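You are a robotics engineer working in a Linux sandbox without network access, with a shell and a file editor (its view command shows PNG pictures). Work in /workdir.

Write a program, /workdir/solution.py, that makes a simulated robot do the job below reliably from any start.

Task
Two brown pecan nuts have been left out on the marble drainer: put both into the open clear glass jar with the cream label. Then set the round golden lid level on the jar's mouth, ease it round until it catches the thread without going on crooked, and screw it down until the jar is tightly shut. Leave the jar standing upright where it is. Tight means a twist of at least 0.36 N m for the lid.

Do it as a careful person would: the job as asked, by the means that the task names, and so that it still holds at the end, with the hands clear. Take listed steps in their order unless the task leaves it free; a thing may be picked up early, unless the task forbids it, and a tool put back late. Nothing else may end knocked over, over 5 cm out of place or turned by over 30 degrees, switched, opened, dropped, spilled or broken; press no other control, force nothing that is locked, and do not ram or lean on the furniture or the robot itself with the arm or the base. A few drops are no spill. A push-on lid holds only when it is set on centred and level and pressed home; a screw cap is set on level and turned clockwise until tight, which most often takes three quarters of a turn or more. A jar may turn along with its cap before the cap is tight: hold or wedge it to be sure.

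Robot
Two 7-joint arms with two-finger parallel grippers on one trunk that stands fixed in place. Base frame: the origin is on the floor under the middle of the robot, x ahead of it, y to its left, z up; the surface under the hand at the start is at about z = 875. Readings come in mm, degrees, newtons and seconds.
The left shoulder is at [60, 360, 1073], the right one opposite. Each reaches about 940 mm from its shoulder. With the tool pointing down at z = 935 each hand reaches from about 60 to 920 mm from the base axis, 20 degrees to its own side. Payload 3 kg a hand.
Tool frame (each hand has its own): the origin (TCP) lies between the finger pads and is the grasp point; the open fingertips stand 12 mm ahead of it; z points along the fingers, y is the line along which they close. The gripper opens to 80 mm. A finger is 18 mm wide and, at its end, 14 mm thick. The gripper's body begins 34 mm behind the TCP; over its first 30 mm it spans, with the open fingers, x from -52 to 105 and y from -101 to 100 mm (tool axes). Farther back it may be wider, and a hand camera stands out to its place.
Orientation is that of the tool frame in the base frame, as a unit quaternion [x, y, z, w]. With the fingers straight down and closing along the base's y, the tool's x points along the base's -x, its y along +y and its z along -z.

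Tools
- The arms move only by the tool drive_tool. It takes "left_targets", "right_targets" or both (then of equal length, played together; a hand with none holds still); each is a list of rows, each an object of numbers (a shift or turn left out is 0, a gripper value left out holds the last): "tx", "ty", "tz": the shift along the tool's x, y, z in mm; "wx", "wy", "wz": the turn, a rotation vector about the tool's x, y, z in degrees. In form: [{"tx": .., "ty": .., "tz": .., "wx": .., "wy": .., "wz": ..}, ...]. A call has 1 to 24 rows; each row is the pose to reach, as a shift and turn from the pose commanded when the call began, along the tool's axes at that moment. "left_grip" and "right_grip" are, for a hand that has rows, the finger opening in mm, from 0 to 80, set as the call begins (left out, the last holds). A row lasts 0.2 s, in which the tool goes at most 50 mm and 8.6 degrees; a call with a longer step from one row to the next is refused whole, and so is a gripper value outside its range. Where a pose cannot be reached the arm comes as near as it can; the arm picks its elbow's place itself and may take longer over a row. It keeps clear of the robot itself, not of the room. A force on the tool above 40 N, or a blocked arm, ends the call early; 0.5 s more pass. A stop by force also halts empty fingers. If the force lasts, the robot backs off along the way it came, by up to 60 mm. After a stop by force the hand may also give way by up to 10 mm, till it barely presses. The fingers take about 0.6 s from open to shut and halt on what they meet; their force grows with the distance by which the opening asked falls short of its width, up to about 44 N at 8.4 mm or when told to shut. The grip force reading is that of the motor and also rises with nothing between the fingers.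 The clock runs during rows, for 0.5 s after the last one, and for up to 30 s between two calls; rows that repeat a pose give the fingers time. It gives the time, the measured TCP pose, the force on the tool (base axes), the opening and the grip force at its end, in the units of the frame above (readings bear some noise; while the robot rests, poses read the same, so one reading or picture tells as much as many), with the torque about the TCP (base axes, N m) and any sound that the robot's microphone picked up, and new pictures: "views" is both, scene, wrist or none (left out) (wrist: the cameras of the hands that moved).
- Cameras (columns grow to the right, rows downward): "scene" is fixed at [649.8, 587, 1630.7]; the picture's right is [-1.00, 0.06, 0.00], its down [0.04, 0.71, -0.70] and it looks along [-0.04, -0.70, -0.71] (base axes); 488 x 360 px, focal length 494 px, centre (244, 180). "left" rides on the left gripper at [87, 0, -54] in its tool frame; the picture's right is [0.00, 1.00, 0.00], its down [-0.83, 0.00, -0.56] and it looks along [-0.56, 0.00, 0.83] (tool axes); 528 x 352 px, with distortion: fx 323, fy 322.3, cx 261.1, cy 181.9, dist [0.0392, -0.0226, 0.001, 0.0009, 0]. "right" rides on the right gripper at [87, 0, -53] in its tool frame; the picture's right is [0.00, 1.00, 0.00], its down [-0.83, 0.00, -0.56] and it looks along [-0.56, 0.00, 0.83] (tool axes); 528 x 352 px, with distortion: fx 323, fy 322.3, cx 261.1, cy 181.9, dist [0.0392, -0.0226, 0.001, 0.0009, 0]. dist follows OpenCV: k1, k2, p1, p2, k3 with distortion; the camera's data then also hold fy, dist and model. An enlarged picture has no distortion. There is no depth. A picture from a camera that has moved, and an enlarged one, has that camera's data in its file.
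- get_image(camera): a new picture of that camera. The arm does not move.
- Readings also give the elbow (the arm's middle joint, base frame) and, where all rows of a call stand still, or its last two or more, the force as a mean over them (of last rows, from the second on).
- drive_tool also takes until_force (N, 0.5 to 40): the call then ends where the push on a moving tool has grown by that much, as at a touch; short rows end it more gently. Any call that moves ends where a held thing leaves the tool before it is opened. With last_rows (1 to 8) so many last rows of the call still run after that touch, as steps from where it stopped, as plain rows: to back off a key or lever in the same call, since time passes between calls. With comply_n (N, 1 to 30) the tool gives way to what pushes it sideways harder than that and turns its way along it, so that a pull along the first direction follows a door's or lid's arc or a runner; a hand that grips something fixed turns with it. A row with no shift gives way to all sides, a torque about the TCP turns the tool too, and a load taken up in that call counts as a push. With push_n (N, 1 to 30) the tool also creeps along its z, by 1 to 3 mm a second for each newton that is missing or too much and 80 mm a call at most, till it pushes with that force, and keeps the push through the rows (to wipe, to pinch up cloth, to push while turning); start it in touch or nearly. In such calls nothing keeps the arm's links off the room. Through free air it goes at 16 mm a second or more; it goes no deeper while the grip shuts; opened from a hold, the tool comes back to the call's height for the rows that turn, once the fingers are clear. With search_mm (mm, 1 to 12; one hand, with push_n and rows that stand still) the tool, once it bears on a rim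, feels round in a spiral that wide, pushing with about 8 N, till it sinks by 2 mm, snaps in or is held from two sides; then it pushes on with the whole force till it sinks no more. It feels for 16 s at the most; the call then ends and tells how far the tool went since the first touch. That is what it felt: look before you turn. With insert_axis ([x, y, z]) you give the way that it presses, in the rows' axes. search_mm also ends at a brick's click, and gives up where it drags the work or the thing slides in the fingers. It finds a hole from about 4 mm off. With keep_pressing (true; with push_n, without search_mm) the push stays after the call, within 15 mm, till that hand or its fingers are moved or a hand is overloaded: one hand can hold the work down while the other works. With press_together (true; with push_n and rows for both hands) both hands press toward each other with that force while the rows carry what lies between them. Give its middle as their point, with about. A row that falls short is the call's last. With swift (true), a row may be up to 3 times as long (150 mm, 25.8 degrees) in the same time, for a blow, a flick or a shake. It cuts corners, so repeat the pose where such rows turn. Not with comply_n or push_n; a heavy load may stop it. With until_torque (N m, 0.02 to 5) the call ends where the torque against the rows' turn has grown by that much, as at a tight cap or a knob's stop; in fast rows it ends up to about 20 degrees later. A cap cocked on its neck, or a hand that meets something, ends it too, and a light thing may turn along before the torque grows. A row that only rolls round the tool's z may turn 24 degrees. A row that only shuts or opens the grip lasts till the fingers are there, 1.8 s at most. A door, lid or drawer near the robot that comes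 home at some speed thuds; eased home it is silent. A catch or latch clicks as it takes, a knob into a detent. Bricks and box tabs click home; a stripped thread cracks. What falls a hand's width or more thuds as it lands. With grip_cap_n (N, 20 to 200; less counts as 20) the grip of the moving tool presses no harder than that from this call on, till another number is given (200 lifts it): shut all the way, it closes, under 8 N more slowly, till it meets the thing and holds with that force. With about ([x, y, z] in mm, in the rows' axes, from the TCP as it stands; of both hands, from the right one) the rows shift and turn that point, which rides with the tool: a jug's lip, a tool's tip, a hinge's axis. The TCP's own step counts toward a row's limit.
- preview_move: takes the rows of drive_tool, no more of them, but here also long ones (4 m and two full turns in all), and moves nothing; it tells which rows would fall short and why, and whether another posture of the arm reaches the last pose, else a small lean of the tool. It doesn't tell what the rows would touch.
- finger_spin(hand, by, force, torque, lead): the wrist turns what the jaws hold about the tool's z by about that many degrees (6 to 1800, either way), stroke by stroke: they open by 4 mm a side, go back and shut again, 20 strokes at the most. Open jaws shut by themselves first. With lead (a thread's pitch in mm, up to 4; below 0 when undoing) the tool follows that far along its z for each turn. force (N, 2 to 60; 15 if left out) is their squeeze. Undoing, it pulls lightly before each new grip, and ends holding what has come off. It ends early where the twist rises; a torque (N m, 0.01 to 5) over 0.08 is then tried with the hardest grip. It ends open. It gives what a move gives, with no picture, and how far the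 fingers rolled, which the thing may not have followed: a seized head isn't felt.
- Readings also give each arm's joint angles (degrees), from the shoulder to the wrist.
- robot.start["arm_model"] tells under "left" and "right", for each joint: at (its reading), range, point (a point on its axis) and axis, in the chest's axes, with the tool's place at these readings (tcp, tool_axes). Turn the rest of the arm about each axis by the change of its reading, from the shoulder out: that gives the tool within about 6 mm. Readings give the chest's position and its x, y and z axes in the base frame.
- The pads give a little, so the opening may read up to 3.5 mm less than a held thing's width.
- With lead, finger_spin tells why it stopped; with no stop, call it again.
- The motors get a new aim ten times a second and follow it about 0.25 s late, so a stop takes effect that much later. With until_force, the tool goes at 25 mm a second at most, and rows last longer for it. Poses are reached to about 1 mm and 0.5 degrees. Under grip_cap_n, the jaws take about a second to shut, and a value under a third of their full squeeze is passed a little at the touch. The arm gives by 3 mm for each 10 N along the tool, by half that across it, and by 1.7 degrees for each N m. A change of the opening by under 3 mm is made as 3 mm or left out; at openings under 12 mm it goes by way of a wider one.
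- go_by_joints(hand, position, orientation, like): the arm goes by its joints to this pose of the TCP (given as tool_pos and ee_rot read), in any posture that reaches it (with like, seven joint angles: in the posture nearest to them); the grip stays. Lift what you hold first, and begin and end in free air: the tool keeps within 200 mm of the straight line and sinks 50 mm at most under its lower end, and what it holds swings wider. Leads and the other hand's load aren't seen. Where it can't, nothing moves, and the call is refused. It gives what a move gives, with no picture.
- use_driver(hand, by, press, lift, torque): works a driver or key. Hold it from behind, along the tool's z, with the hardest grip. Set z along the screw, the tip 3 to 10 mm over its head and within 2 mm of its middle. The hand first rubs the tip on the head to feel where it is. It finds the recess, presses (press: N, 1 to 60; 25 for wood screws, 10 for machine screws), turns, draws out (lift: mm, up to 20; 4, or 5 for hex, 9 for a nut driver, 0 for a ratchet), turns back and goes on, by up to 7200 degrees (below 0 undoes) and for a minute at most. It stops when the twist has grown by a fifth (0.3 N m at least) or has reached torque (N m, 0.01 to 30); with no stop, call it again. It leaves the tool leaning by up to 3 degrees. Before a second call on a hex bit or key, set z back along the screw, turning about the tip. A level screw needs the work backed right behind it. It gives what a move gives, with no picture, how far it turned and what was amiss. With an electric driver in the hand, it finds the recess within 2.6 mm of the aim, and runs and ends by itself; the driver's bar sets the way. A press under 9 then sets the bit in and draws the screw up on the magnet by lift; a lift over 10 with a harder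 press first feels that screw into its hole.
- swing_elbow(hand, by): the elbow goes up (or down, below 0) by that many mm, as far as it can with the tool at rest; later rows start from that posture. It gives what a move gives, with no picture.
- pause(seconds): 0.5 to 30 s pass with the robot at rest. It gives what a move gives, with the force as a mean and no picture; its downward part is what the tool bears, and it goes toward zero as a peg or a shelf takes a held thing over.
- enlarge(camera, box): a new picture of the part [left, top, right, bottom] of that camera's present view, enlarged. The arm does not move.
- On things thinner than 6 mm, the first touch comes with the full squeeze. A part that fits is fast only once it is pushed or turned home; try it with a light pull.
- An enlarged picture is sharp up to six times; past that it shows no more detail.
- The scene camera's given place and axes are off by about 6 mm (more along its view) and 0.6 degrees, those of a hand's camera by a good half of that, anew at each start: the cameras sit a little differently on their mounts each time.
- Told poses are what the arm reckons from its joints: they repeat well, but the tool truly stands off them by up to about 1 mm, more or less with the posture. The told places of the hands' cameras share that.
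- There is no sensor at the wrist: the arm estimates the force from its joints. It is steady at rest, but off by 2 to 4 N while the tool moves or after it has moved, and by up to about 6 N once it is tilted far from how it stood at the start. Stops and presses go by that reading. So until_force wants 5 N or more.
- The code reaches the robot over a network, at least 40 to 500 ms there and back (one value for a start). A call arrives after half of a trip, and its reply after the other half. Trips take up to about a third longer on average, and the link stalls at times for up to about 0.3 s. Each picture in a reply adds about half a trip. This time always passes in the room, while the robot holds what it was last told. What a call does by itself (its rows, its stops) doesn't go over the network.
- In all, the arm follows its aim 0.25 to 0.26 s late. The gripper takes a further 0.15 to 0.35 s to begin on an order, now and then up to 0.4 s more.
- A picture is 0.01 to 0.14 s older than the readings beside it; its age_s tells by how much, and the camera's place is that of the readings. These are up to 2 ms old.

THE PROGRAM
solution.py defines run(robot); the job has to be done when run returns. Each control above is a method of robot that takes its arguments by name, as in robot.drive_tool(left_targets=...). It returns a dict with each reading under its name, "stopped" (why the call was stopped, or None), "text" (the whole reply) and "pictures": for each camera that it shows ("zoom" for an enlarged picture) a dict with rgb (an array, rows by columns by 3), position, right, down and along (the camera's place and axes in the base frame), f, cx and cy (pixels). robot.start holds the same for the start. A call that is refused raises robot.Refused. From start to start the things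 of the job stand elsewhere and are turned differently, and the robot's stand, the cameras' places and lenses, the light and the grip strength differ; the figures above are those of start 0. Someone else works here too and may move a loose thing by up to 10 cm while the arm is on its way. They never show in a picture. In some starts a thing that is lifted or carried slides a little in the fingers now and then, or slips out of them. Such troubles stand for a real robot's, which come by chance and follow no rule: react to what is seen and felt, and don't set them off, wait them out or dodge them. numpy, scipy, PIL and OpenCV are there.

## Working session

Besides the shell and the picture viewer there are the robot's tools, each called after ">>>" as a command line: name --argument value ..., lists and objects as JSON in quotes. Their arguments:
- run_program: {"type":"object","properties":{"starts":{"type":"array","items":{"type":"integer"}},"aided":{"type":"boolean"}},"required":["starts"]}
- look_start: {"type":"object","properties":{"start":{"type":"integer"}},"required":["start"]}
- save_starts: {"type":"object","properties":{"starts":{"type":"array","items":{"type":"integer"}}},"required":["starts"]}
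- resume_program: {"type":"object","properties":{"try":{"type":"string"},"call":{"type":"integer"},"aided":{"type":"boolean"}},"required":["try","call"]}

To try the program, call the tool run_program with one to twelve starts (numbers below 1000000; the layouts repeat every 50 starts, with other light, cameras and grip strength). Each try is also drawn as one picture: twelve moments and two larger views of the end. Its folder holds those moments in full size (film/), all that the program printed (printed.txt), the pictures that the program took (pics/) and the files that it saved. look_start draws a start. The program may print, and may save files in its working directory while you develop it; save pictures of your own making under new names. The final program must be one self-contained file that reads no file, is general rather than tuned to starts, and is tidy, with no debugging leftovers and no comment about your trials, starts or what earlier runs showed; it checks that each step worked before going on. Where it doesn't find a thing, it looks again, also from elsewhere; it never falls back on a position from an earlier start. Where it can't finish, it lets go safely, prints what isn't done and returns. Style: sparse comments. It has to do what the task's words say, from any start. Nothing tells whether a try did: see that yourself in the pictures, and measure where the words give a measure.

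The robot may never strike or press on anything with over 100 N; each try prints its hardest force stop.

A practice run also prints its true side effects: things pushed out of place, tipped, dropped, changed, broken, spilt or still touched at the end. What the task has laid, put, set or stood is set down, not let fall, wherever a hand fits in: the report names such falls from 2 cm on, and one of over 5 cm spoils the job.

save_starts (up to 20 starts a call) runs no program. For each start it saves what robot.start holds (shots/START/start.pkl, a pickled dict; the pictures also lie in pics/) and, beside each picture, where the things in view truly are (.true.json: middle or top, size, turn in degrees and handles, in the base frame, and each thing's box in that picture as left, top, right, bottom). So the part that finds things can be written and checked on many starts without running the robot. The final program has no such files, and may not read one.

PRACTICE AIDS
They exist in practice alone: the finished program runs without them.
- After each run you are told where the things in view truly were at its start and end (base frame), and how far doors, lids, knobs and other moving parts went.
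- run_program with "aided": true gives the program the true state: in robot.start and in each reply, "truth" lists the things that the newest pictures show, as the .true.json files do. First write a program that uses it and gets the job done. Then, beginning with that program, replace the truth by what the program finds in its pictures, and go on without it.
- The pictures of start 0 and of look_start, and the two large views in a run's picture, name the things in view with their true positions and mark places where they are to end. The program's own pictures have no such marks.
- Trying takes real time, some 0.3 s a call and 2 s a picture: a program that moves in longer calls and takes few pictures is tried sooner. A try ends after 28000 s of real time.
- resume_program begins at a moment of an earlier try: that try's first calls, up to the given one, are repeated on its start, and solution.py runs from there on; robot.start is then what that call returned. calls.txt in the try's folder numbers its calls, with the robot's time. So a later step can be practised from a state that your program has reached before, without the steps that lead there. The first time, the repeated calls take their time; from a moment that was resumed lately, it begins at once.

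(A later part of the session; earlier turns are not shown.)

>>> run_program --starts '[20,25,26]' --aided true

```text
start 20: the program ran to its end; ended at 315 s after 152 calls; force stops 0; side effects: none; picture: runs/040_start20/film.png
truly, at the start (base frame, mm): pecan nut middle [679.0, -128.0, 887.0], turned -78.0 degrees; biscuit jar middle [553.0, -105.0, 929.0], turned -87.0 degrees; pecan nut middle [683.0, 184.0, 887.0], turned 37.0 degrees; spare wall tap middle [839.0, 56.0, 1162.0], turned to 0.0 degrees (shut 0.0, open 120.0); dish sponge middle [848.0, 185.0, 913.0]; front right pan grate middle [515.0, 539.0, 886.0], turned -90.0 degrees; front right burner cap middle [515.0, 539.0, 887.0], turned -90.0 degrees; lid middle [700.0, -20.0, 882.0], turned -90.0 degrees; front right burner knob middle [370.0, 497.0, 878.0], turned to 0.0 degrees (shut 0.0, open 160.0); sponge caddy middle [855.0, 175.0, 896.0], turned -86.0 degrees
truly, at the end (base frame, mm): pecan nut middle [569.0, -102.0, 890.0], turned -72.0 degrees; biscuit jar middle [556.0, -103.0, 929.0], turned -84.0 degrees; pecan nut middle [540.0, -110.0, 894.0], turned -163.0 degrees; lid middle [556.0, -103.0, 979.0], turned 3.0 degrees; spare wall tap middle [839.0, 56.0, 1162.0], turned to 0.0 degrees (shut 0.0, open 120.0); blue sink cloth middle [855.0, -66.0, 877.0], its own corners [[816.0, 69.0, 876.0], [796.0, -190.0, 876.0], [800.0, -191.0, 878.0], [826.0, 65.0, 881.0]], 51% lying open
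truly, parts that move: spare wall tap turns from 0 (shut) to 120 (open) degrees: 0 at the start, 0 to 0 on the way, 0 at the end; front right burner knob turns from 0 (shut) to 160 (open) degrees: 0 at the start, 0 to 0 on the way, 0 at the end; back right burner knob turns from 0 (shut) to 160 (open) degrees: 0 at the start, 0 to 0 on the way, 0 at the end; oven knob turns from 0 (shut) to 170 (open) degrees: 0 at the start, 0 to 0 on the way, 0 at the end; back left burner knob turns from 0 (shut) to 160 (open) degrees: 0 at the start, 0 to 0 on the way, 0 at the end; oven lamp switch turns from 0 (shut) to 30 (open) degrees: -0 at the start, -0 to -0 on the way, -0 at the end
Both nuts are in the jar and its lid is tight.
   stroke twist 0.69 turned 278 [ 555.6 -102.9  984.8] lid(556,-103,979 y2 t0) bis(556,-103,929 y-86 t0)
seat tries 1 cpu 5.1 wall 795

start 25: the program ran to its end; ended at 300 s after 136 calls; force stops 0; side effects: none; picture: runs/040_start25/film.png
truly, at the start (base frame, mm): pecan nut middle [661.0, -165.0, 887.0], turned 4.0 degrees; biscuit jar middle [528.0, -49.0, 929.0], turned -48.0 degrees; pecan nut middle [704.0, 147.0, 887.0], turned -29.0 degrees; spare wall tap middle [789.0, 106.0, 1162.0], turned to 0.0 degrees (shut 0.0, open 120.0); sink tap middle [744.0, -462.0, 1176.0], turned to 0.0 degrees (shut 0.0, open 120.0); dish sponge middle [798.0, 235.0, 913.0]; lid middle [650.0, 30.0, 882.0], turned -90.0 degrees; dish soap bottle middle [854.0, 121.0, 967.0], turned -80.0 degrees; sponge caddy middle [805.0, 225.0, 896.0], turned -86.0 degrees; blue sink cloth middle [805.0, -16.0, 877.0], its own corners [[766.0, 119.0, 876.0], [746.0, -140.0, 876.0], [750.0, -141.0, 878.0], [776.0, 115.0, 881.0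]], 51% lying open
truly, at the end (base frame, mm): pecan nut middle [533.0, -57.0, 890.0], turned 7.0 degrees; biscuit jar middle [531.0, -48.0, 929.0], turned -48.0 degrees; pecan nut middle [531.0, -29.0, 890.0], turned 27.0 degrees; lid middle [531.0, -48.0, 979.0], turned 3.0 degrees; spare wall tap middle [789.0, 106.0, 1162.0], turned to 0.0 degrees (shut 0.0, open 120.0); blue sink cloth middle [805.0, -16.0, 877.0], its own corners [[766.0, 119.0, 876.0], [746.0, -140.0, 876.0], [750.0, -141.0, 878.0], [776.0, 115.0, 881.0]], 51% lying open; sink tap middle [744.0, -462.0, 1176.0], turned to 0.0 degrees (shut 0.0, open 120.0)
truly, parts that move: spare wall tap turns from 0 (shut) to 120 (open) degrees: 0 at the start, 0 to 0 on the way, 0 at the end; sink tap turns from 0 (shut) to 120 (open) degrees: 0 at the start, 0 to 0 on the way, 0 at the end; front right burner knob turns from 0 (shut) to 160 (open) degrees: 0 at the start, 0 to 0 on the way, 0 at the end; back right burner knob turns from 0 (shut) to 160 (open) degrees: 0 at the start, 0 to 0 on the way, 0 at the end; oven knob turns from 0 (shut) to 170 (open) degrees: 0 at the start, 0 to 0 on the way, 0 at the end
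Both nuts are in the jar and its lid is tight.
   stroke twist 0.92 turned 276 [531.1 -47.7 984.4] lid(531,-48,979 y1 t0) bis(531,-48,929 y-50 t0)
seat tries 1 cpu 4.9 wall 750

start 26: the program ran to its end; ended at 254 s after 137 calls; force stops 0; side effects: none; picture: runs/040_start26/film.png
truly, at the start (base frame, mm): pecan nut middle [630.0, -61.0, 887.0], turned 53.0 degrees; biscuit jar middle [550.0, 85.0, 929.0], turned 78.0 degrees; pecan nut middle [571.0, 285.0, 887.0], turned 115.0 degrees; spare wall tap middle [789.0, 106.0, 1162.0], turned to 0.0 degrees (shut 0.0, open 120.0); lid middle [650.0, 30.0, 882.0], turned -90.0 degrees
truly, at the end (base frame, mm): pecan nut middle [554.0, 80.0, 890.0], turned 54.0 degrees; biscuit jar middle [547.0, 84.0, 929.0], turned 77.0 degrees; pecan nut middle [528.0, 89.0, 890.0], turned 53.0 degrees; lid middle [547.0, 84.0, 979.0], turned 2.0 degrees; spare wall tap middle [789.0, 106.0, 1162.0], turned to 0.0 degrees (shut 0.0, open 120.0); dish sponge middle [798.0, 235.0, 913.0]; blue sink cloth middle [805.0, -17.0, 877.0], its own corners [[766.0, 118.0, 876.0], [746.0, -140.0, 876.0], [750.0, -141.0, 878.0], [776.0, 115.0, 881.0]], 51% lying open; sponge caddy middle [805.0, 225.0, 896.0], turned -86.0 degrees; dish soap bottle middle [854.0, 121.0, 967.0], turned -80.0 degrees
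truly, parts that move: spare wall tap turns from 0 (shut) to 120 (open) degrees: 0 at the start, 0 to 0 on the way, 0 at the end
Both nuts are in the jar and its lid is tight.
   stroke twist 0.68 turned 269 [547.8  83.9 984.6] lid(547,84,979 y0 t0) bis(547,84,929 y76 t0)
seat tries 1 cpu 5.0 wall 670
```

```bash
cd /workdir; ls; wc -l src/*.py; cat src/d_job.py
```

```text
build.sh
dev
pics
runs
shots
show_truth.py
solution.py
src
start0
  106 src/a_head.py
  280 src/b_see.py
  204 src/c_move.py
  482 src/d_job.py
 1072 total


# ---------------------------------------------------------------- the job

def is_tight(twists):
    """Single readings are noisy, so the twist has to be high, or stay firm, or stay above what is asked."""
    return twists[-1] > HARD or min(twists[-3:]) > FIRM or sum(twist > TIGHT for twist in twists) >= 10


class Job:
    def __init__(self, robot):
        self.link = Link(robot)
        self.arms = [Arm(self.link, "left"), Arm(self.link, "right")]
        self.corner = self.jar = self.lid = self.taken_at = None
        self.nuts, self.grasps_tried = [], []
        self.nuts_in, self.nuts_expected, self.counted = 0, 0, True
        self.lid_on = self.tight = False
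        self.turned = 0.0

    def other(self, arm):
        return self.arms[1 - self.arms.index(arm)]

    def arm_by_jar(self):
        self.find_jar()
        return self.arms[0 if self.jar.centre[1] > 0 else 1]

    # Finding things

    def area(self):
        return COUNTER if self.corner is None else np.array(DRAINER) + self.corner[:2, None]

    def seat(self):
        """Where the lid's middle is when it sits on the jar's neck."""
        return self.jar.centre + (SEATED_Z - TABLE_Z - RING_H) * self.jar.normal

    def spot_jar(self, view):
        jar = find_ring(view, self.area())
        if self.jar and (jar is None or apart(jar.centre, self.jar.centre) < 5):
            known = replace(jar, axes=self.jar.axes) if jar else self.jar
            jar = fit(view, known, [3, 3, 1, 0.1, 0.1, 0], (5, 3))
        return jar if jar and jar.seen > 0.4 else None

    def look(self, arm):
        """Take a picture and note what it shows; gives the view and the things seen in it."""
        view = arm.look()
        if self.corner is None:
            self.corner = find_cloth_corner(view)
        cap = find_cap(view, self.area()) if self.lid_on else None
        if cap:
            self.jar = replace(cap, kind="ring", centre=at_height(cap.centre, TABLE_Z + RING_H))
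            return view, [cap]
        jar = self.spot_jar(view)
        self.jar, self.lid_on = jar or self.jar, self.lid_on and not (jar and jar.seen > 0.8)
        lid = None if self.lid_on or arm.load == "lid" else find_lid(view, self.area())
        self.lid = lid or self.lid
        nuts = [nut for nut in find_nuts(view, self.area())
                if all(apart(nut.centre, t.centre) > JAR_R for t in (self.jar, lid) if t)
                and clearance(nut.centre[None], self.fixtures()) > 5]
        older = [old for old in self.nuts if all(apart(old.centre, n.centre) > 20 for n in nuts)]
        self.nuts = (sorted(nuts, key=lambda n: -n.seen) + older)[:2 - self.nuts_in]
        return view, [thing for thing in (jar, lid, *nuts) if thing]

    def search(self, what, found):
        """Look from one place after another until found() holds."""
        arms = [arm for arm in self.arms if arm.load] or self.arms
        for (x, y, z, yaw), arm in product(LOOKOUTS, arms):
            if found():
                return
            lookout = Pose(np.array([x, y * arm.side, z], float), -yaw * arm.side)
            self.travel(arm, self.free_pose(arm, lookout))
            self.look(arm)
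        if not found():
            raise Setback(f"{what} could not be found")

    def find_jar(self):
        self.search("the jar", lambda: self.jar and self.corner is not None)

    def over_jar(self, arm, z, yaw, lean=0.0, point=(0, 0, 0), leans=(0, 12, -12, 24, -24)):
        """Bring a point of the hand over the jar, following the jar if it was moved; gives the last view."""
        for _ in range(6):
            self.find_jar()
            target = at_height(self.jar.centre, z)
            self.travel(arm, self.free_pose(arm, Pose(target, yaw, lean), point, leans))
            view, things = self.look(arm)
            if not any(thing.kind == "ring" for thing in things):
                self.jar = None
            elif apart(self.jar.centre, target) < 12:
                return view
        raise Setback("the jar could not be reached")

    def get_ready(self):
        for arm in self.arms:
            if not arm.calibrated:
                views = [self.over_jar(arm, CARRY_Z + 15, -yaw * arm.side) for yaw in (170, 85, 0)]
                mount, ring = calibrate(views, self.jar)
                if ring.seen < 0.7 or np.abs(mount[:3]).max() > 15:
                    raise Setback(f"the {arm.name} camera's views of the jar disagree")
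                arm.mount, arm.calibrated, self.jar = mount, True, ring

    # Moving about

    def fixtures(self, boxes=FIXTURES):
        if self.corner is None:
            return []
        return [block(*(np.array(ranges) + self.corner[:, None])) for ranges in boxes]

    def obstacles(self, but=None):
        blocks = self.fixtures()
        if self.jar:
            top = RIM_Z + 8 * self.lid_on
            blocks += [column(self.jar.centre, JAR_R, RIM_Z - 20), column(self.jar.centre, LID_R + 1, top)]
        if self.lid and self.lid is not but:
            blocks.append(column(self.lid.centre, LID_R, self.lid.centre[2] + LID_H / 2))
        for nut in self.nuts:
            if nut is not but:
                blocks += [column(nut.centre + along * nut.axes[:, 0], NUT_AXES[1], TABLE_Z + 25)
                           for along in (-9, 0, 9)]
        return blocks

    def free_pose(self, arm, wanted, point=(0, 0, 0), leans=(0,)):
        """The most similar pose in reach and clear of things that has this point of the hand there."""
        hand, blocks = box_points(HAND + finger_boxes(80)), self.obstacles()
        for yaw, lean in sorted(product(range(-270, 271, 10), leans), key=lambda c: abs(c[0]) + 4 * abs(c[1])):
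            pose = Pose(wanted.position, wanted.yaw + yaw, wanted.lean + lean)
            pose = pose.at(pose.place(-np.array(point)))
            points = pose.place(hand)
            if arm.reaches(pose) and min(clearance(points, blocks), clearance(points - 45 * UP, self.fixtures())) > 10:
                return pose
        raise Setback(f"the {arm.name} hand has no room to work in")

    def park(self, arm):
        """Draw an arm back to its own side, with its elbow upright."""
        spot = Pose(np.array([330.0, 440.0 * arm.side, 1200.0]))
        if arm.sideways:
            arm.move(arm.pose.at_z(1170))
        elif np.linalg.norm(arm.position - spot.position) > 20:
            self.route(arm, spot)
        if arm.sideways or arm.swivel > 18:
            arm.change_posture(spot, UPRIGHT_JOINTS)

    def travel(self, arm, goal, opening=80):
        self.park(self.other(arm))
        if arm.sideways or (arm.swivel > 28 and not arm.load and apart(arm.position, goal.position) > 90):
            self.park(arm)
        self.route(arm, goal, opening)

    def route(self, arm, goal, opening=80):
        """Go to a pose above the things, by a way that keeps clear of those along the wall."""
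        self.rise(arm)
        start = arm.pose
        hand, blocks = box_points(HAND + finger_boxes(80)), self.obstacles()
        room = min(12, *(clearance(pose.place(hand), blocks) - 1 for pose in (start, goal)))
        for limit in (None, -110, -150, -220):
            way = [goal]
            if limit:
                way = [pose.at(np.minimum(pose.position, [self.corner[0] + limit, np.inf, np.inf]))
                       for pose in (start, goal)] + way
            poses = [pose for a, b in zip([start] + way, way) for pose in a.steps_to(b, 15, 8)]
            if all(clearance(pose.place(hand), blocks) >= room for pose in poses):
                return arm.move(*way, grip=None if arm.load else opening)
        raise Setback("no clear way was found")

    def rise(self, arm):
        if arm.position[2] < CARRY_Z - 6:
            pose = arm.pose
            arm.move(pose.at_z(CARRY_Z) if pose.position[2] > RIM_Z else pose.back_to(CARRY_Z), stride=20)

    # Picking up

    def grasps(self, thing):
        """Ways to take a thing: arm, pose, opening, and how awkward that is."""
        if thing.kind == "lid":
            ways = [(yaw, 80, 0.0) for yaw in range(0, 360, 15)]
        else:
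            ways = [(thing.yaw + quarter * 90 + off, 62 if quarter % 2 else 46,
                     0.4 * abs(off) + 9 * (quarter % 2))
                    for quarter in range(4) for off in (0, -6, 6, -12, 12)]
        for arm, (yaw, opening, cost), lean in product(self.arms, ways, (0, 6, 12, 18, 24, -8, -16)):
            low = arm.yaw_range(thing.centre)[0]
            pose = Pose(thing.centre, (yaw - low) % 360 + low, lean).tips_at(TABLE_Z + 3)
            if clearance(pose.place(box_points(finger_boxes(opening))), self.fixtures([CLOTH])) < 2:
                pose, cost = pose.tips_at(TABLE_Z + 7), cost + 14
            if arm.reaches(pose) and arm.reaches(pose.back_to(CARRY_Z)):
                swing, way = abs(pose.yaw - arm.pose.yaw), apart(arm.position, thing.centre)
                cost += abs(lean) * (0.6 if thing.kind == "lid" else 0.3)
                cost += 0.015 * swing + 0.01 * way + 6 * (swing > 18 or way > 80)
                cost += 0.02 * max(0, -arm.side * thing.centre[1])
                cost += 0.5 * max(0, arm.stretch(Pose(at_height(self.jar.centre, CARRY_Z))) - REACH + 30)
                yield arm, pose, opening, cost

    def plan_grasp(self, thing, failed):
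        """Choose the grasp that keeps the hand best clear of everything else."""
        best, least, blocks = None, np.inf, self.obstacles(but=thing)
        for arm, pose, opening, cost in sorted(self.grasps(thing), key=lambda grasp: grasp[3]):
            if cost >= least:
                break
            hand = box_points(HAND + finger_boxes(opening))
            room = min(clearance(pose.back(way).place(hand), blocks) for way in (0, 45, 90, 140))
            cost += 2.5 * max(0, 14 - room)
            cost += 8 * sum(used is arm and abs(old.yaw - pose.yaw) < 40
                            and apart(old.position, pose.position) < 15 for used, old in failed)
            if room > 1 and cost < least:
                best, least = (arm, pose, opening), cost
        if best is None:
            self.forget(thing)
            raise Setback(f"there is no room to take the {thing.kind}")
        return best

    def forget(self, thing):
        self.nuts = [nut for nut in self.nuts if nut is not thing]
        self.lid = None if thing.kind == "lid" else self.lid

    def look_again(self, arm, thing):
        view, things = self.look(arm)
        for found in things:
            if found.kind == thing.kind and apart(found.centre, thing.centre) < 20:
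                return found
        if thing.kind == "nut":
            found = fit(view, thing, [4, 4, 0.5, 0, 0, 15])
            if found.seen > 0.55:
                self.nuts = [found if nut is thing else nut for nut in self.nuts]
                return found
        if thing.kind == "nut" or thing is self.lid:
            self.forget(thing)
        raise Setback(f"the {thing.kind} is no longer where it was")

    def pick(self, thing):
        """Take a nut or the lid and lift it; gives the arm, and the thing as it lies in the tool frame."""
        failed = list(self.grasps_tried)
        arm, grasp, opening = self.plan_grasp(thing, failed)
        for _ in range(4):
            self.grasps_tried = failed + [(arm, grasp)]
            self.travel(arm, grasp.back_to(CARRY_Z), opening)
            thing = self.look_again(arm, thing)
            looked_with = arm
            arm, grasp, opening = self.plan_grasp(thing, failed)
            if arm is looked_with and abs(grasp.yaw - arm.pose.yaw) < 20:
                break
        else:
            raise Setback(f"no steady way to take the {thing.kind} was found")
        self.travel(arm, grasp.back_to(CARRY_Z), opening)
        if arm.feel(grasp.back(45)) > 4:
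            raise Setback(f"the hand met something above the {thing.kind}")
        found = self.look_again(arm, thing)
        if apart(found.centre, thing.centre) > 6:
            raise Setback(f"the {thing.kind} has been moved")
        grasp = grasp.at(at_height(found.centre, grasp.position[2]))
        arm.settle(grasp.back(45))
        self.forget(found)
        if arm.feel(grasp) > 5:
            raise Setback(f"the hand met something beside the {thing.kind}")
        arm.shut(200 if thing.kind == "lid" else 20)
        least, most = (63, 71) if thing.kind == "lid" else (16, 42)
        if not least < arm.width < most:
            arm.open(opening)
            raise Setback(f"the fingers missed the {thing.kind}")
        arm.load, self.taken_at = thing.kind, arm.pose
        if thing.kind == "lid":
            found = replace(found, axes=turn(0, 0, arm.pose.yaw))
        held = arm.in_tool_frame(found)
        held.centre[1] = 0.0
        self.counted = self.counted and thing.kind != "nut"
        self.rise(arm)
        return arm, held

    # The nuts

    def count_nuts(self):
        """Look straight down into the jar."""
        arm = self.arm_by_jar()
        view = self.over_jar(arm, RIM_Z + 160, arm.pose.yaw, -18, CAMERA, leans=(0,))
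        points = plane(around(self.jar.centre, JAR_R), TABLE_Z + 16, 1.0)
        inside = np.linalg.norm((points - self.jar.centre)[..., :2], axis=-1) < JAR_R - 2
        area = np.sum(view.from_above(view.nut_colour(), points) * inside)
        share = area / (np.pi * NUT_AXES[0] * NUT_AXES[1])
        self.nuts_in, self.counted = int(share > 0.45) + int(share > 1.4), True

    def put_nut_in(self):
        if not self.counted:
            return self.count_nuts()
        try:
            self.search("a nut", lambda: self.nuts and self.jar)
        except Setback:
            # A nut that was let go in the mouth, and lies nowhere else, is hidden under the other.
            if self.nuts_expected > self.nuts_in > 0:
                self.nuts_in = self.nuts_expected
                return
            self.counted = False
            raise
        arm, _ = self.pick(min(self.nuts, key=lambda nut: apart(nut.centre, self.jar.centre)))
        for _ in range(3):
            self.over_jar(arm, CARRY_Z, arm.pose.yaw)
            release = arm.pose.at(self.jar.centre).tips_at(RIM_Z + 3)
            arm.settle(release.at_z(CARRY_Z))
            if arm.feel(release) > 5:
                continue
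            ring = fit(arm.look(), self.jar, [3, 3, 1, 0.1, 0.1, 0], (5, 3))
            if ring.seen > 0.25 and apart(ring.centre, arm.position) < 5:
                arm.open(arm.width + 12)
                self.nuts_expected = self.nuts_in + 1
                return
        raise Setback("the nut could not be brought into the jar's mouth")

    # The lid

    def hook_on(self, arm, lid):
        """Hook the held lid's lower edge over the neck, draw it in and level it; tells whether it sank."""
        up = self.jar.normal
        level = turn(*between(lid.normal, up)) @ arm.axes
        outward = unit(np.cross(up, level[:, 1]))
        edge = arm.in_tool_frame(lid).centre + (RING_R * outward - LID_H / 2 * up) @ level
        seated_edge = self.seat() + RING_R * outward - LID_H / 2 * up

        def pose(out, height, tip):
            axes = turn(*(tip * np.cross(up, outward))) @ level
            return arm.pose_of(seated_edge + out * outward + height * up - axes @ edge, axes)

        arm.move(pose(7, 35, HOOK_TIP), pose(7, 17, HOOK_TIP), stride=20)
        arm.settle(pose(7, 17, HOOK_TIP))
        for waypoint in ((7, 4, HOOK_TIP), (-2.5, 4, HOOK_TIP), (-2.5, 4, 0), (-1.5, -9, 0)):
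            arm.follow(arm.pose.steps_to(pose(*waypoint), 4, 2.5), until_force=8)
        return abs(arm.position[2] - pose(0, 0, 0).position[2]) < 5

    def set_lid_on(self):
        self.search("the lid", lambda: self.lid and self.jar)
        arm, held = self.pick(self.lid)
        view = self.over_jar(arm, CARRY_Z, arm.pose.yaw, arm.pose.lean + HOOK_TIP, (30, 0, 0), leans=(0,))
        lid = fit(view, arm.in_base_frame(held), [2, 0.7, 1, 0.4, 1.2, 0])
        if lid.seen < 0.15:
            raise Setback("the lid has shifted too far in the fingers")
        if not (self.hook_on(arm, lid) and self.leave_if_level(arm)):
            eased = replace(arm.pose, yaw=arm.pose.yaw + 6)
            arm.move(eased, eased.at(eased.position + 15 * self.jar.normal), stride=3)
            raise Setback("the lid did not sit level on the jar's neck")

    def leave_if_level(self, arm):
        """Let go of the lid and look at it from above; takes it again if it lies crooked."""
        grasp = arm.pose
        arm.open()
        self.lid_on, self.turned = True, 0.0
        self.rise(arm)
        lid = self.check_lid(arm, tilt=6, least=0.35)
        if lid.seen > 0.6 and np.linalg.norm(between(self.jar.normal, lid.normal)) < MOST_TILT:
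            return True
        arm.feel(grasp)
        self.grip_lid(arm)
        self.lid_on, arm.load = False, "lid"
        return False

    def grip_lid(self, arm):
        arm.shut(200)
        if not 63 < arm.width < 71:
            raise Setback("the fingers missed the lid")

    def check_lid(self, arm, tilt=0.3, least=0.55):
        """See that the lid still sits on the jar's neck; gives the lid."""
        lid = fit(arm.look(), Thing("cap", self.seat(), self.jar.axes), [3, 3, 1, tilt, tilt, 0], (6, 4, 3, 2))
        if lid.seen < least:
            self.jar = None
            raise Setback("the jar with its lid is no longer where it was")
        self.jar = replace(self.jar, centre=self.jar.centre + at_height(lid.centre - self.seat(), 0))
        return lid

    def hold_jar(self, arm):
        """Take the jar by its sides, with the hand's camera tipped back from the lid."""
        self.park(self.other(arm))
        self.park(arm)
        x, y, _ = self.jar.centre
        back = np.clip(x - 350, 55, 90)
        pose = Pose(np.array([x - back, y + 80 * arm.side, 1170]), -180 * arm.side, -93)
        arm.change_posture(pose, SIDEWAYS_JOINTS)
        arm.move(pose.at([x - back, y, 1060]), grip=80)
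        for gap in (back, 40, 7):
            lid = self.check_lid(arm)
            x, y, z = lid.centre + (HOLD_Z - lid.centre[2]) * self.jar.normal
            arm.settle(pose.at([arm.position[0], y, arm.position[2]]))
            if arm.feel(pose.at([x - gap, y, z])) > 4:
                raise Setback("the holding hand met something")
        arm.shut(200)
        if arm.width < 73:
            raise Setback("the fingers missed the jar")

    def stroke(self, arm, angle, twists):
        """Turn the lid clockwise under a light push; once it resists, go in small steps and note each twist."""
        self.grip_lid(arm)
        start, rest = arm.pose.yaw, arm.twist
        rows = [[0, 0, 0, 0, 0, part] for part in np.linspace(0, angle, 17)[1:]]
        if max(twists[-2:]) > TIGHT or not arm.drive(rows, push_n=6, until_torque=0.3):
            for _ in range(int(angle + arm.pose.yaw - start) // 2):
                arm.drive([[0, 0, 0, 0, 0, 2]] * 3)
                twists.append(arm.twist - rest)
                if is_tight(twists):
                    break
        self.turned += start - arm.pose.yaw

    def screw_lid_down(self):
        arm = self.arm_by_jar()
        if not self.lid_on:
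            return
        holder = self.other(arm)
        self.hold_jar(holder)
        above = Pose(at_height(self.jar.centre, 1100), -180 * arm.side)
        low, high = np.clip([above.yaw - 36, above.yaw + 36], *arm.yaw_range(above.position))
        self.route(arm, above)
        arm.move(above.at_z(CARRY_Z + 10), stride=20)
        lid = self.check_lid(arm)
        axes = turn(*between(UP, self.jar.normal)) @ Pose(np.zeros(3), high).axes
        grasp = arm.pose_of(at_height(lid.centre, SEATED_Z + 6), axes)
        arm.settle(grasp.back(25))
        if arm.feel(grasp) > 4:
            raise Setback("the fingers met the lid")
        twists = [0.0]
        for _ in range(9):
            self.stroke(arm, high - low, twists)
            if is_tight(twists):
                break
            grasp = grasp.at_z(SEATED_Z + 6 - min(3, self.turned / 90))
            arm.open()
            arm.move(grasp)
            arm.settle(grasp, 1.0)
        else:
            raise Setback("the lid turns without getting tight")
        if self.turned < LEAST_TURN:
            raise Setback("the lid binds early, as on a crossed thread")
        self.tight = True
        self.let_go()
        self.check_lid(holder)

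    # Letting go

    def let_go(self):
        """Set down what is held, and get the hands clear."""
        for arm in sorted(self.arms, key=lambda arm: arm.sideways):
            if arm.load:
                self.travel(arm, self.taken_at.back_to(CARRY_Z))
                if arm.feel(self.taken_at.back(20)) < 4:
                    arm.feel(self.taken_at, stride=2)
            if arm.gripping:
                arm.open(min(80, arm.width + 20))
            if not arm.sideways:
                self.rise(arm)
                if self.other(arm).sideways:
                    arm.move(arm.pose.at_z(max(arm.position[2], 1130)))
                    self.park(arm)
            elif arm.position[2] < RIM_Z:
                clear = arm.pose.at([max(arm.position[0] - 75, 350), *arm.position[1:]])
                arm.move(clear, stride=6)
                arm.move(clear.at_z(1060))

    def steps_left(self):
        steps = [(not all(arm.calibrated for arm in self.arms), "finding the jar", self.get_ready),
                 (self.nuts_in < 2, "putting the nuts into the jar", self.put_nut_in),
                 (not self.lid_on, "setting the lid on", self.set_lid_on),
                 (not self.tight, "screwing the lid tight", self.screw_lid_down),
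                 (self.jar is None, "seeing that the jar stands upright", self.find_jar)]
        return [(name, step) for due, name, step in steps if due]


def attempt(name, step):
    """Take a step; gives what went wrong, if anything."""
    try:
        step()
    except Setback as setback:
        print(f"While {name}: {setback}.")
        return str(setback)
    return None


def run(robot):
    job = Job(robot)
    troubles = []
    while job.steps_left():
        trouble = attempt(*job.steps_left()[0])
        if trouble:
            troubles.append(trouble)
            for _ in range(3):
                if not attempt("letting go", job.let_go):
                    break
            if troubles.count(trouble) > 5 or len(troubles) > 14:
                break
    left = [name for name, _ in job.steps_left()]
    print("Not done: " + ", ".join(left) + "." if left else "Both nuts are in the jar and its lid is tight.")
```

```bash
cd /workdir; cat src/a_head.py src/c_move.py; cat dev/harness.py
```

```text
"""Put two pecan nuts into the glass jar, then set its lid on and screw it tight."""
from dataclasses import dataclass, replace
from functools import lru_cache
from itertools import product

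import cv2
import numpy as np
from scipy.ndimage import gaussian_filter1d, map_coordinates
from scipy.optimize import least_squares
from scipy.spatial.transform import Rotation

# Lengths are in mm, angles in degrees, forces in N and torques in N m.
TABLE_Z = 875.0
JAR_R, JAR_H = 40.0, 108.0
RING_R, RING_H = 32.2, 93.0
LID_R, LID_H, LID_BEVEL = 34.0, 15.0, 0.35
NUT_AXES = np.array([20.0, 11.0, 12.5])
RIM_Z = TABLE_Z + JAR_H
SEATED_Z = RIM_Z - 1.0
CARRY_Z = RIM_Z + 42.0
HOLD_Z = TABLE_Z + 80.0
COUNTER = ((360.0, 900.0), (-420.0, 420.0))
HOOK_TIP, MOST_TILT, LEAST_TURN = 12.0, 5.0, 130.0
TIGHT, FIRM, HARD = 0.36, 0.6, 0.85

# Measured from the cloth's front corner on the sink's side.
DRAINER = ((-335.0, 115.0), (-108.0, 495.0))
CLOTH = ((0, 115), (0, 265), (0, 881))
FIXTURES = [  # x range, y range, z range
    ((118, 400), (-900, 900), (0, 2000)),  # wall
    ((14, 102), (300, 440), (0, 918)),  # caddy
    ((33, 65), (328, 434), (0, 949)),  # sponge
    ((79, 135), (236, 292), (0, 1061)),  # soap bottle
    ((29, 160), (226, 262), (1025, 1140)),  # tap spout
    ((11, 160), (214, 284), (1135, 1200)),  # tap handle
    ((-30, 160), (-365, -275), (1130, 1400)),  # sink tap
    ((-130, 160), (-345, -295), (1290, 1400)),  # its spout
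]

# The hand as boxes in the tool frame, without its fingers.
HAND = [
    ((-21, 21), (-101, 101), (-55, -34)),
    ((-31, 31), (-101, 101), (-105, -55)),
    ((-52, -28), (-17, 17), (-85, -45)),
    ((30, 108), (-21, 21), (-95, -48)),
    ((-45, 45), (-105, 105), (-170, -105)),
    ((-50, 50), (-50, 50), (-270, -170)),
]
UPRIGHT_JOINTS = [0, -25, 0, 122, 0, 83, 0]
SIDEWAYS_JOINTS = [46, 20, 8, 138, -125, 79, -20]
LOOKOUTS = [  # x, y toward the arm's own side, z, inward turn
    (450, 0, 1230, 0), (460, 200, 1200, 35), (550, 230, 1160, 85), (520, 20, 1130, 0), (560, -60, 1180, 150)]
CAMERA = np.array([87.0, 0.0, -54.0])
FINGERTIP = 12.0
REACH = 700.0

UP = np.array([0.0, 0.0, 1.0])
DOWN = np.diag([-1.0, 1.0, -1.0])


class Setback(Exception):
    """A step did not work out."""


def turn(*vector):
    return Rotation.from_rotvec(vector, degrees=True).as_matrix()


def unit(vectors):
    return vectors / np.linalg.norm(vectors, axis=-1, keepdims=True)


def circle(count):
    angles = np.linspace(0, 2 * np.pi, count, endpoint=False)
    return np.stack([np.cos(angles), np.sin(angles), 0 * angles], axis=1)


def between(a, b):
    """The least turn that takes direction a to direction b, as a rotation vector."""
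    return Rotation.align_vectors([b], [a])[0].as_rotvec(degrees=True)


def apart(a, b):
    return float(np.hypot(a[0] - b[0], a[1] - b[1]))


def at_height(point, z):
    return np.array([point[0], point[1], z])


def finger_boxes(opening):
    half = opening / 2
    return [box for side in (1, -1) for box in (
        ((-9, 9), sorted((side * half, side * (half + 14))), (-6, FINGERTIP)),
        ((-11, 11), sorted((side * half, side * (half + 27))), (-34, -6)))]


@lru_cache(maxsize=None)
def surface(*ranges):
    grid = np.stack(np.meshgrid(*(np.linspace(a, b, 2 + int((b - a) / 12)) for a, b in ranges)), -1)
    points = grid.reshape(-1, 3)
    return points[np.any((points == points.min(axis=0)) | (points == points.max(axis=0)), axis=1)]


def box_points(boxes):
    return np.vstack([surface(*map(tuple, box)) for box in boxes])


# ---------------------------------------------------------------- arms

@dataclass
class Pose:
    """A tool pose: fingers down, turned by yaw, then leant toward the camera's side."""
    position: np.ndarray
    yaw: float = 0.0
    lean: float = 0.0
    roll: float = 0.0

    @property
    def axes(self):
        return turn(0, 0, self.yaw) @ turn(self.roll, 0, 0) @ turn(0, -self.lean, 0) @ DOWN

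    def at(self, position):
        return replace(self, position=np.array(position, float))

    def at_z(self, z):
        return self.at(at_height(self.position, z))

    def tips_at(self, z):
        lean = np.radians(self.lean)
        return self.at_z(z + FINGERTIP * np.cos(lean) + 9 * abs(np.sin(lean)))

    def back(self, distance):
        return self.at(self.position - distance * self.axes[:, 2])

    def back_to(self, z):
        return self.back((self.position[2] - z) / self.axes[2, 2])

    def place(self, points):
        return self.position + points @ self.axes.T

    def steps_to(self, goal, stride, swing):
        start, end = (np.r_[p.position, p.yaw, p.lean, p.roll] for p in (self, goal))
        change = end - start
        count = int(max(np.linalg.norm(change[:3]) / stride, np.linalg.norm(change[3:]) / swing)) + 1
        return [Pose(x[:3], *x[3:]) for x in np.linspace(start, end, count + 1)[1:]]


class Arm:
    def __init__(self, link, name):
        self.link, self.name = link, name
        self.side = 1 if name == "left" else -1
        self.mount = np.zeros(6)
        self.calibrated = False
        self.gripping = False
        self.load = None

    def read(self, key):
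        return np.array(self.link.readings[f"{self.name}_{key}"], float)

    @property
    def position(self):
        return self.read("tool_pos")

    @property
    def axes(self):
        return Rotation.from_quat(self.read("ee_rot")).as_matrix()

    @property
    def width(self):
        return float(self.read("grip_width"))

    @property
    def pose(self):
        return self.pose_of(self.position, self.axes)

    @property
    def sideways(self):
        return self.pose.lean < -60

    @property
    def swivel(self):
        return abs(self.read("joint angles")[2])

    @property
    def twist(self):
        return self.read("wrist_torque")[2]

    def pose_of(self, position, axes):
        yaw, roll, pitch = Rotation.from_matrix(axes @ DOWN).as_euler("ZXY", degrees=True)
        middle = -75 * self.side
        return Pose(position, (yaw - middle + 180) % 360 - 180 + middle, -pitch, roll)

    def in_tool_frame(self, thing):
        return replace(thing, centre=(thing.centre - self.position) @ self.axes, axes=self.axes.T @ thing.axes)

    def in_base_frame(self, thing):
        return replace(thing, centre=self.position + self.axes @ thing.centre, axes=self.axes @ thing.axes)

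    def yaw_range(self, position):
        """The yaws that the last joint allows here, with some room to spare."""
        bearing = np.degrees(np.arctan2(position[1] - 360 * self.side, position[0] - 60))
        return sorted(bearing - self.side * limit for limit in (-92, 184))

    def stretch(self, pose):
        """How far the wrist would be from the shoulder."""
        way = (pose.position - [60, 360 * self.side, 1073]) @ pose.axes
        return np.hypot(np.hypot(way[0], way[1]) - 88, way[2] - 207)

    def reaches(self, pose):
        low, high = self.yaw_range(pose.position)
        return low <= pose.yaw <= high and self.stretch(pose) < REACH

    def drive(self, rows, grip=None, **options):
        """Play rows of shifts and turns; tells whether they ran to their end."""
        names = ("tx", "ty", "tz", "wx", "wy", "wz")
        options[f"{self.name}_targets"] = [dict(zip(names, map(float, row))) for row in rows]
        if grip is not None:
            options[f"{self.name}_grip"] = float(grip)
        stopped = self.link.call("drive_tool", **options)["stopped"]
        if self.load and (self.width < 10 or "left the tool" in str(stopped)):
            load, self.load = self.load, None
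            raise Setback(f"the {load} slipped out of the fingers")
        return not stopped

    def follow(self, poses, **options):
        while poses:
            now, poses = poses[:20], poses[20:]
            position, axes = self.position, self.axes
            rows = [np.r_[(p.position - position) @ axes,
                          Rotation.from_matrix(axes.T @ p.axes).as_rotvec(degrees=True)] for p in now]
            if not self.drive(rows if poses else rows + rows[-1:], **options):
                return False
        return True

    def move(self, *goals, stride=40, swing=7.5, **options):
        start, poses = self.pose, []
        for goal in goals:
            poses += start.steps_to(goal, stride, swing)
            start = goal
        if not self.follow(poses, **options) or np.linalg.norm(self.position - start.position) > 10:
            raise Setback(f"the {self.name} hand was stopped on its way")

    def feel(self, goal, stride=8):
        """Go slowly until the goal or a touch; tells how far short of the goal the tool is."""
        self.follow(self.pose.steps_to(goal, stride, 3), until_force=8)
        return float(np.linalg.norm(self.position - goal.position))

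    def settle(self, goal, tolerance=0.6):
        for _ in range(3):
            if np.linalg.norm(self.position - goal.position) > tolerance:
                self.move(goal, stride=15)

    def change_posture(self, goal, joints):
        self.link.call("go_by_joints", hand=self.name, position=goal.position.tolist(),
                       orientation=Rotation.from_matrix(goal.axes).as_quat().tolist(), like=joints)
        if np.linalg.norm(self.position - goal.position) > 10:
            raise Setback(f"the {self.name} arm did not reach its new posture")

    def shut(self, force):
        self.gripping = True
        self.drive([np.zeros(6)] * 8, grip=0, grip_cap_n=force)

    def open(self, opening=80):
        self.load = None
        for _ in range(3):
            self.drive([np.zeros(6)] * 5, grip=opening, grip_cap_n=200)
            if self.width > opening - 3 and self.read("finger_force") < 10:
                break
        self.gripping = False

    def look(self):
        picture = self.link.call("get_image", camera=self.name)["pictures"][self.name]
        boxes = finger_boxes(round(self.width))
        fingers = [self.position + box_points(boxes[i:i + 2]) @ self.axes.T for i in (0, 2)]
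        return View(picture, self.mount, fingers)


class Link:
    """The robot's controls, and its newest readings."""

    def __init__(self, robot):
        self.robot, self.readings = robot, dict(robot.start)

    def call(self, name, **arguments):
        try:
            reply = getattr(self.robot, name)(**arguments)
        except self.robot.Refused as refusal:
            raise Setback(f"{name} was refused: {refusal}") from None
        self.readings.update(reply)
        return reply


def block(x_range, y_range, z_range, radius=0.0):
    ranges = np.array([x_range, y_range, z_range], float)
    return ranges.mean(axis=1), np.ptp(ranges, axis=1) / 2, radius


def column(centre, radius, top):
    return block([centre[0]] * 2, [centre[1]] * 2, (0, top), radius)


def clearance(points, blocks):
    least = np.inf
    for middle, half, radius in blocks:
        out = np.abs(points - middle) - half
        flat = np.hypot(*np.maximum(out[:, :2], 0).T) + np.minimum(out[:, :2].max(axis=1), 0) - radius
        gaps = np.where((flat > 0) & (out[:, 2] > 0), np.hypot(flat, out[:, 2]), np.maximum(flat, out[:, 2]))
        least = min(least, gaps.min())
    return least


# ---- development harness
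import pickle as _pk, time as _tm, sys as _sys
np.set_printoptions(suppress=True, precision=1, linewidth=220)
_LOG = []
_NAMES = {'ring': 'biscuit jar', 'lid': 'lid', 'cap': 'lid', 'nut': 'pecan nut'}
_STATE = {'link': None, 'where': {}}
def _truth(link, name):
    return [t for t in (link.readings.get('truth') or []) if t.get('name') == name]
def _brief(link, *names):
    return ' '.join('%s(%d,%d,%d y%d t%d)' % (n[:3], *t['centre'], t['yaw'], t['tilt']) for n in names for t in _truth(link, n))
def _err(link, thing):
    T = _truth(link, _NAMES[thing.kind])
    if not T: return '%s@%s(%.2f)' % (thing.kind, thing.centre, thing.seen)
    t = min(T, key=lambda t: apart(t['centre'], thing.centre))
    e = thing.centre - t['centre'] - (39 * thing.normal if thing.kind == 'ring' else 0)
    s = '%s%s(%.2f)' % (thing.kind, e if thing.kind in ('lid', 'cap') else e[:2], thing.seen)
    if thing.kind == 'nut': s += 'y%.0f' % ((thing.yaw - t['yaw'] + 90) % 180 - 90)
    return s + (' !!!' if np.hypot(*e[:2]) > 12 else '')
_call = Link.call
def _c(self, name, **kw):
    _STATE['link'] = self
    r = _call(self, name, **kw)
    self.n = getattr(self, 'n', 0) + 1
    notes = [l for l in r['text'].split('\n') if not l.startswith(('left_', 'right_', 'chest', 'time', 'left joints', 'right joints', 'picture', 'truth'))]
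    if name != 'get_image' and (notes or r.get('stopped')): print('   #%d t=%s' % (self.n, r.get('time')), name, [n[:110] for n in notes])
    now = _brief(self, 'biscuit jar', 'lid', 'pecan nut')
    h = 'left' if 'left_targets' in kw or 'left' in (kw.get('hand'), kw.get('camera')) else 'right'
    _TRACK.append('#%d t=%s %s %s %s w%s %s' % (self.n, r.get('time'), name[:5], h[0], np.round(self.readings[h+'_tool_pos']), self.readings[h+'_grip_width'], now))
    if name == 'get_image':
        _LOG.append(dict(n=self.n, hand=h, pic=r['pictures'][h], truth=r.get('truth'), pos=self.readings[h+'_tool_pos'], rot=self.readings[h+'_ee_rot'], width=self.readings[h+'_grip_width']))
    return r
_TRACK = []
Link.call = _c
_armlook = Arm.look
def _al(self):
    v = _armlook(self); _LOG[-1].update(mount=self.mount.copy(), load=self.load); return v
Arm.look = _al
_look = Job.look
def _l(self, arm):
    view, things = _look(self, arm)
    _LOG[-1].update(corner=self.corner)
    p = arm.pose
    print('#%d t=%s look %s %s y%.0f l%.0f w%.0f q3 %d:' % (self.link.n, self.link.readings['time'], arm.name[0], p.position.round(), p.yaw, p.lean, arm.width, arm.swivel), *[_err(self.link, t) for t in things])
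    return view, things
Job.look = _l
def _wrap(cls, name, show):
    f = getattr(cls, name)
    def g(self, *a, **k):
        r = f(self, *a, **k)
        text = show(self, r, *a)
        if text is not None: print('  ', name, *text)
        return r
    setattr(cls, name, g)
_fit = fit
def fit(view, guess, *a, **k):
    r = _fit(view, guess, *a, **k)
    who = _sys._getframe(1).f_code.co_name
    if who in ('set_lid_on', 'check_lid', 'put_nut_in', 'look_again'):
        print('   #%d fit in' % _STATE['link'].n, who, _err(_STATE['link'], r), 'moved', (r.centre - guess.centre) @ guess.axes, 'tilt', between(UP, r.normal)[:2])
    return r
_wrap(Job, 'get_ready', lambda s, r: ([arm.mount[:3] for arm in s.arms], _err(s.link, s.jar), between(UP, s.jar.normal)))
_wrap(Job, 'plan_grasp', lambda s, r, t, f: (r[0].name, r[1].position, round(r[1].yaw), r[1].lean, r[2], 'room %.1f' % clearance(r[1].place(box_points(HAND + finger_boxes(r[2]))), s.obstacles(but=t))))
_wrap(Job, 'count_nuts', lambda s, r: (s.nuts_in, round(float(_STATE['share']), 2)))
_fa = View.from_above
def _fa2(self, image, points):
    r = _fa(self, image, points)
    if _sys._getframe(1).f_code.co_name == 'count_nuts': _STATE['share'] = np.sum(r * _sys._getframe(1).f_locals['inside']) / (np.pi * 220)
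    return r
View.from_above = _fa2
_wrap(Job, 'hook_on', lambda s, r, arm, lid: (r, arm.position, 'lean %.0f' % arm.pose.lean, _brief(s.link, 'lid', 'biscuit jar')))
_wrap(Arm, 'follow', lambda s, r, poses: ('hook', r, (s.position - poses[-1].position) @ s.axes, s.read('force') @ s.axes, _brief(s.link, 'lid', 'biscuit jar')) if 'hook_on' in (_sys._getframe(2).f_code.co_name, _sys._getframe(4).f_code.co_name) else None)
_wrap(Job, 'stroke', lambda s, r, arm, a, tw: ('twist %.2f turned %.0f' % (tw[-1], s.turned), arm.position, _brief(s.link, 'lid', 'biscuit jar')))
_wrap(Arm, 'shut', lambda s, r, f: (s.name, s.position, s.width, float(s.read('finger_force'))))
_wrap(Arm, 'change_posture', lambda s, r, *a: (s.name, s.position.round(), s.read('joint angles').round()))
_wrap(Arm, 'feel', lambda s, r, goal, *a: ('lid', s.position - goal.position, _brief(s.link, 'lid', 'biscuit jar')) if s.load == 'lid' else None)
_wrap(Arm, 'drive', lambda s, r, rows: ('y%.0f' % s.pose.yaw, 'F', s.read('force'), 'Tz %.2f' % s.twist, 'other %.2f' % s.link.readings[('right' if s.side > 0 else 'left') + '_wrist_torque'][2], _brief(s.link, 'lid', 'biscuit jar')) if _sys._getframe(2).f_code.co_name in ('stroke', 'unscrew') else None)
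_run = run
def run(robot, body=None):
    import io, contextlib
    t = _tm.process_time(); w = _tm.time(); out = io.StringIO()
    try:
        with contextlib.redirect_stdout(out): (body or _run)(robot)
    finally:
        open('log.txt', 'w').write(out.getvalue())
        open('track.txt', 'w').write('\n'.join(_TRACK))
        lines = out.getvalue().split('\n')
        for l in [l for l in lines if l[:1].isalpha()] + [l for l in lines if ' stroke ' in l][-1:]: print(l[:200])
        print('seat tries %d cpu %.1f wall %.0f' % (sum(' hook_on ' in l for l in lines), _tm.process_time() - t, _tm.time() - w))
        _pk.dump(_LOG, open('data.pkl', 'wb'))
```

```bash
cd /workdir; ls runs | tail -40; cat dev/rel.py; cat dev/turns.py; ls runs/039*20* 2>/dev/null
```

```text
036_start108
036_start109
036_start110
036_start112
036_start114
037_start111
037_start113
037_start115
037_start116
037_start117
037_start118
037_start119
037_start150
038_start151
038_start152
038_start153
038_start154
038_start155
038_start156
038_start157
038_start158
038_start163
038_start165
038_start168
038_start169
039_start20
039_start21
039_start22
039_start23
039_start24
039_start25
039_start26
039_start27
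039_start28
039_start29
039_start30
039_start31
040_start20
040_start25
040_start26
import re,glob,sys
rows=[]
for path in sorted(glob.glob('/workdir/runs/0*/log.txt')):
    run=path.split('/')[-2]
    if run[:3] not in sys.argv[1:]: continue
    L=open(path).read().split('\n')
    hk=[l for l in L if 'hook_on True' in l]
    dr=[l for l in L if l.strip().startswith('drive y')]
    if not dr or not hk: continue
    rel=lambda l:int(re.search(r'bis\(.*? y(-?\d+)',l).group(1))-int(re.search(r'lid\(.*? y(-?\d+)',l).group(1))
    tz=lambda l:float(re.search(r'Tz (\S+)',l).group(1))
    r0=rel(hk[-1])
    st=[l for l in L if ' stroke ' in l][-1].split()[2]
    rows.append(((rel(dr[-1])-r0)%360,run,st,' '.join('%d:%.2f'%((rel(l)-r0)%360,tz(l)) for l in dr[-9:])))
for r in sorted(rows): print(*r)
import re,glob,sys
def w(a): return (a+180)%360-180
for path in sorted(glob.glob('/workdir/runs/0*/log.txt')):
    run=path.split('/')[-2]
    if run[:3] not in sys.argv[1:]: continue
    L=open(path).read().split('\n'); T=open(path.replace('log','track')).read()
    y0=re.search(r'bis\((-?\d+),(-?\d+),\d+ y(-?\d+)',T)
    hk=[l for l in L if 'hook_on True' in l]
    dr=[l for l in L if l.strip().startswith('drive y')]
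    if not dr or not hk: continue
    g=lambda l:int(re.search(r'bis\(.*? y(-?\d+)',l).group(1))
    hold=[l for l in L if re.search(r'shut .* 95\d\.',l)][-1].split()
    stop=[i for i,l in enumerate(L) if 'torque grew' in l]
    after=[l for l in L[stop[0]:] if l.strip().startswith('drive y')] if stop else dr[-1:]
    tz=[float(re.search(r'Tz (\S+)',l).group(1)) for l in after]
    print(run.ljust(14),'grip',hold[-1].rjust(5),'w',hold[-2],'seat %3d'%w(g(hk[-1])-int(y0.group(3))),'hold %3d'%w(g(dr[0])-g(hk[-1])),'run %3d'%w(g(after[0])-g(dr[0])),'tight %3d'%w(g(after[-1])-g(after[0])),'all %3d'%w(g(after[-1])-int(y0.group(3))),' '.join('%.2f'%t for t in tz))
calls.txt
film
film.png
pics
printed.txt
solution.py
```

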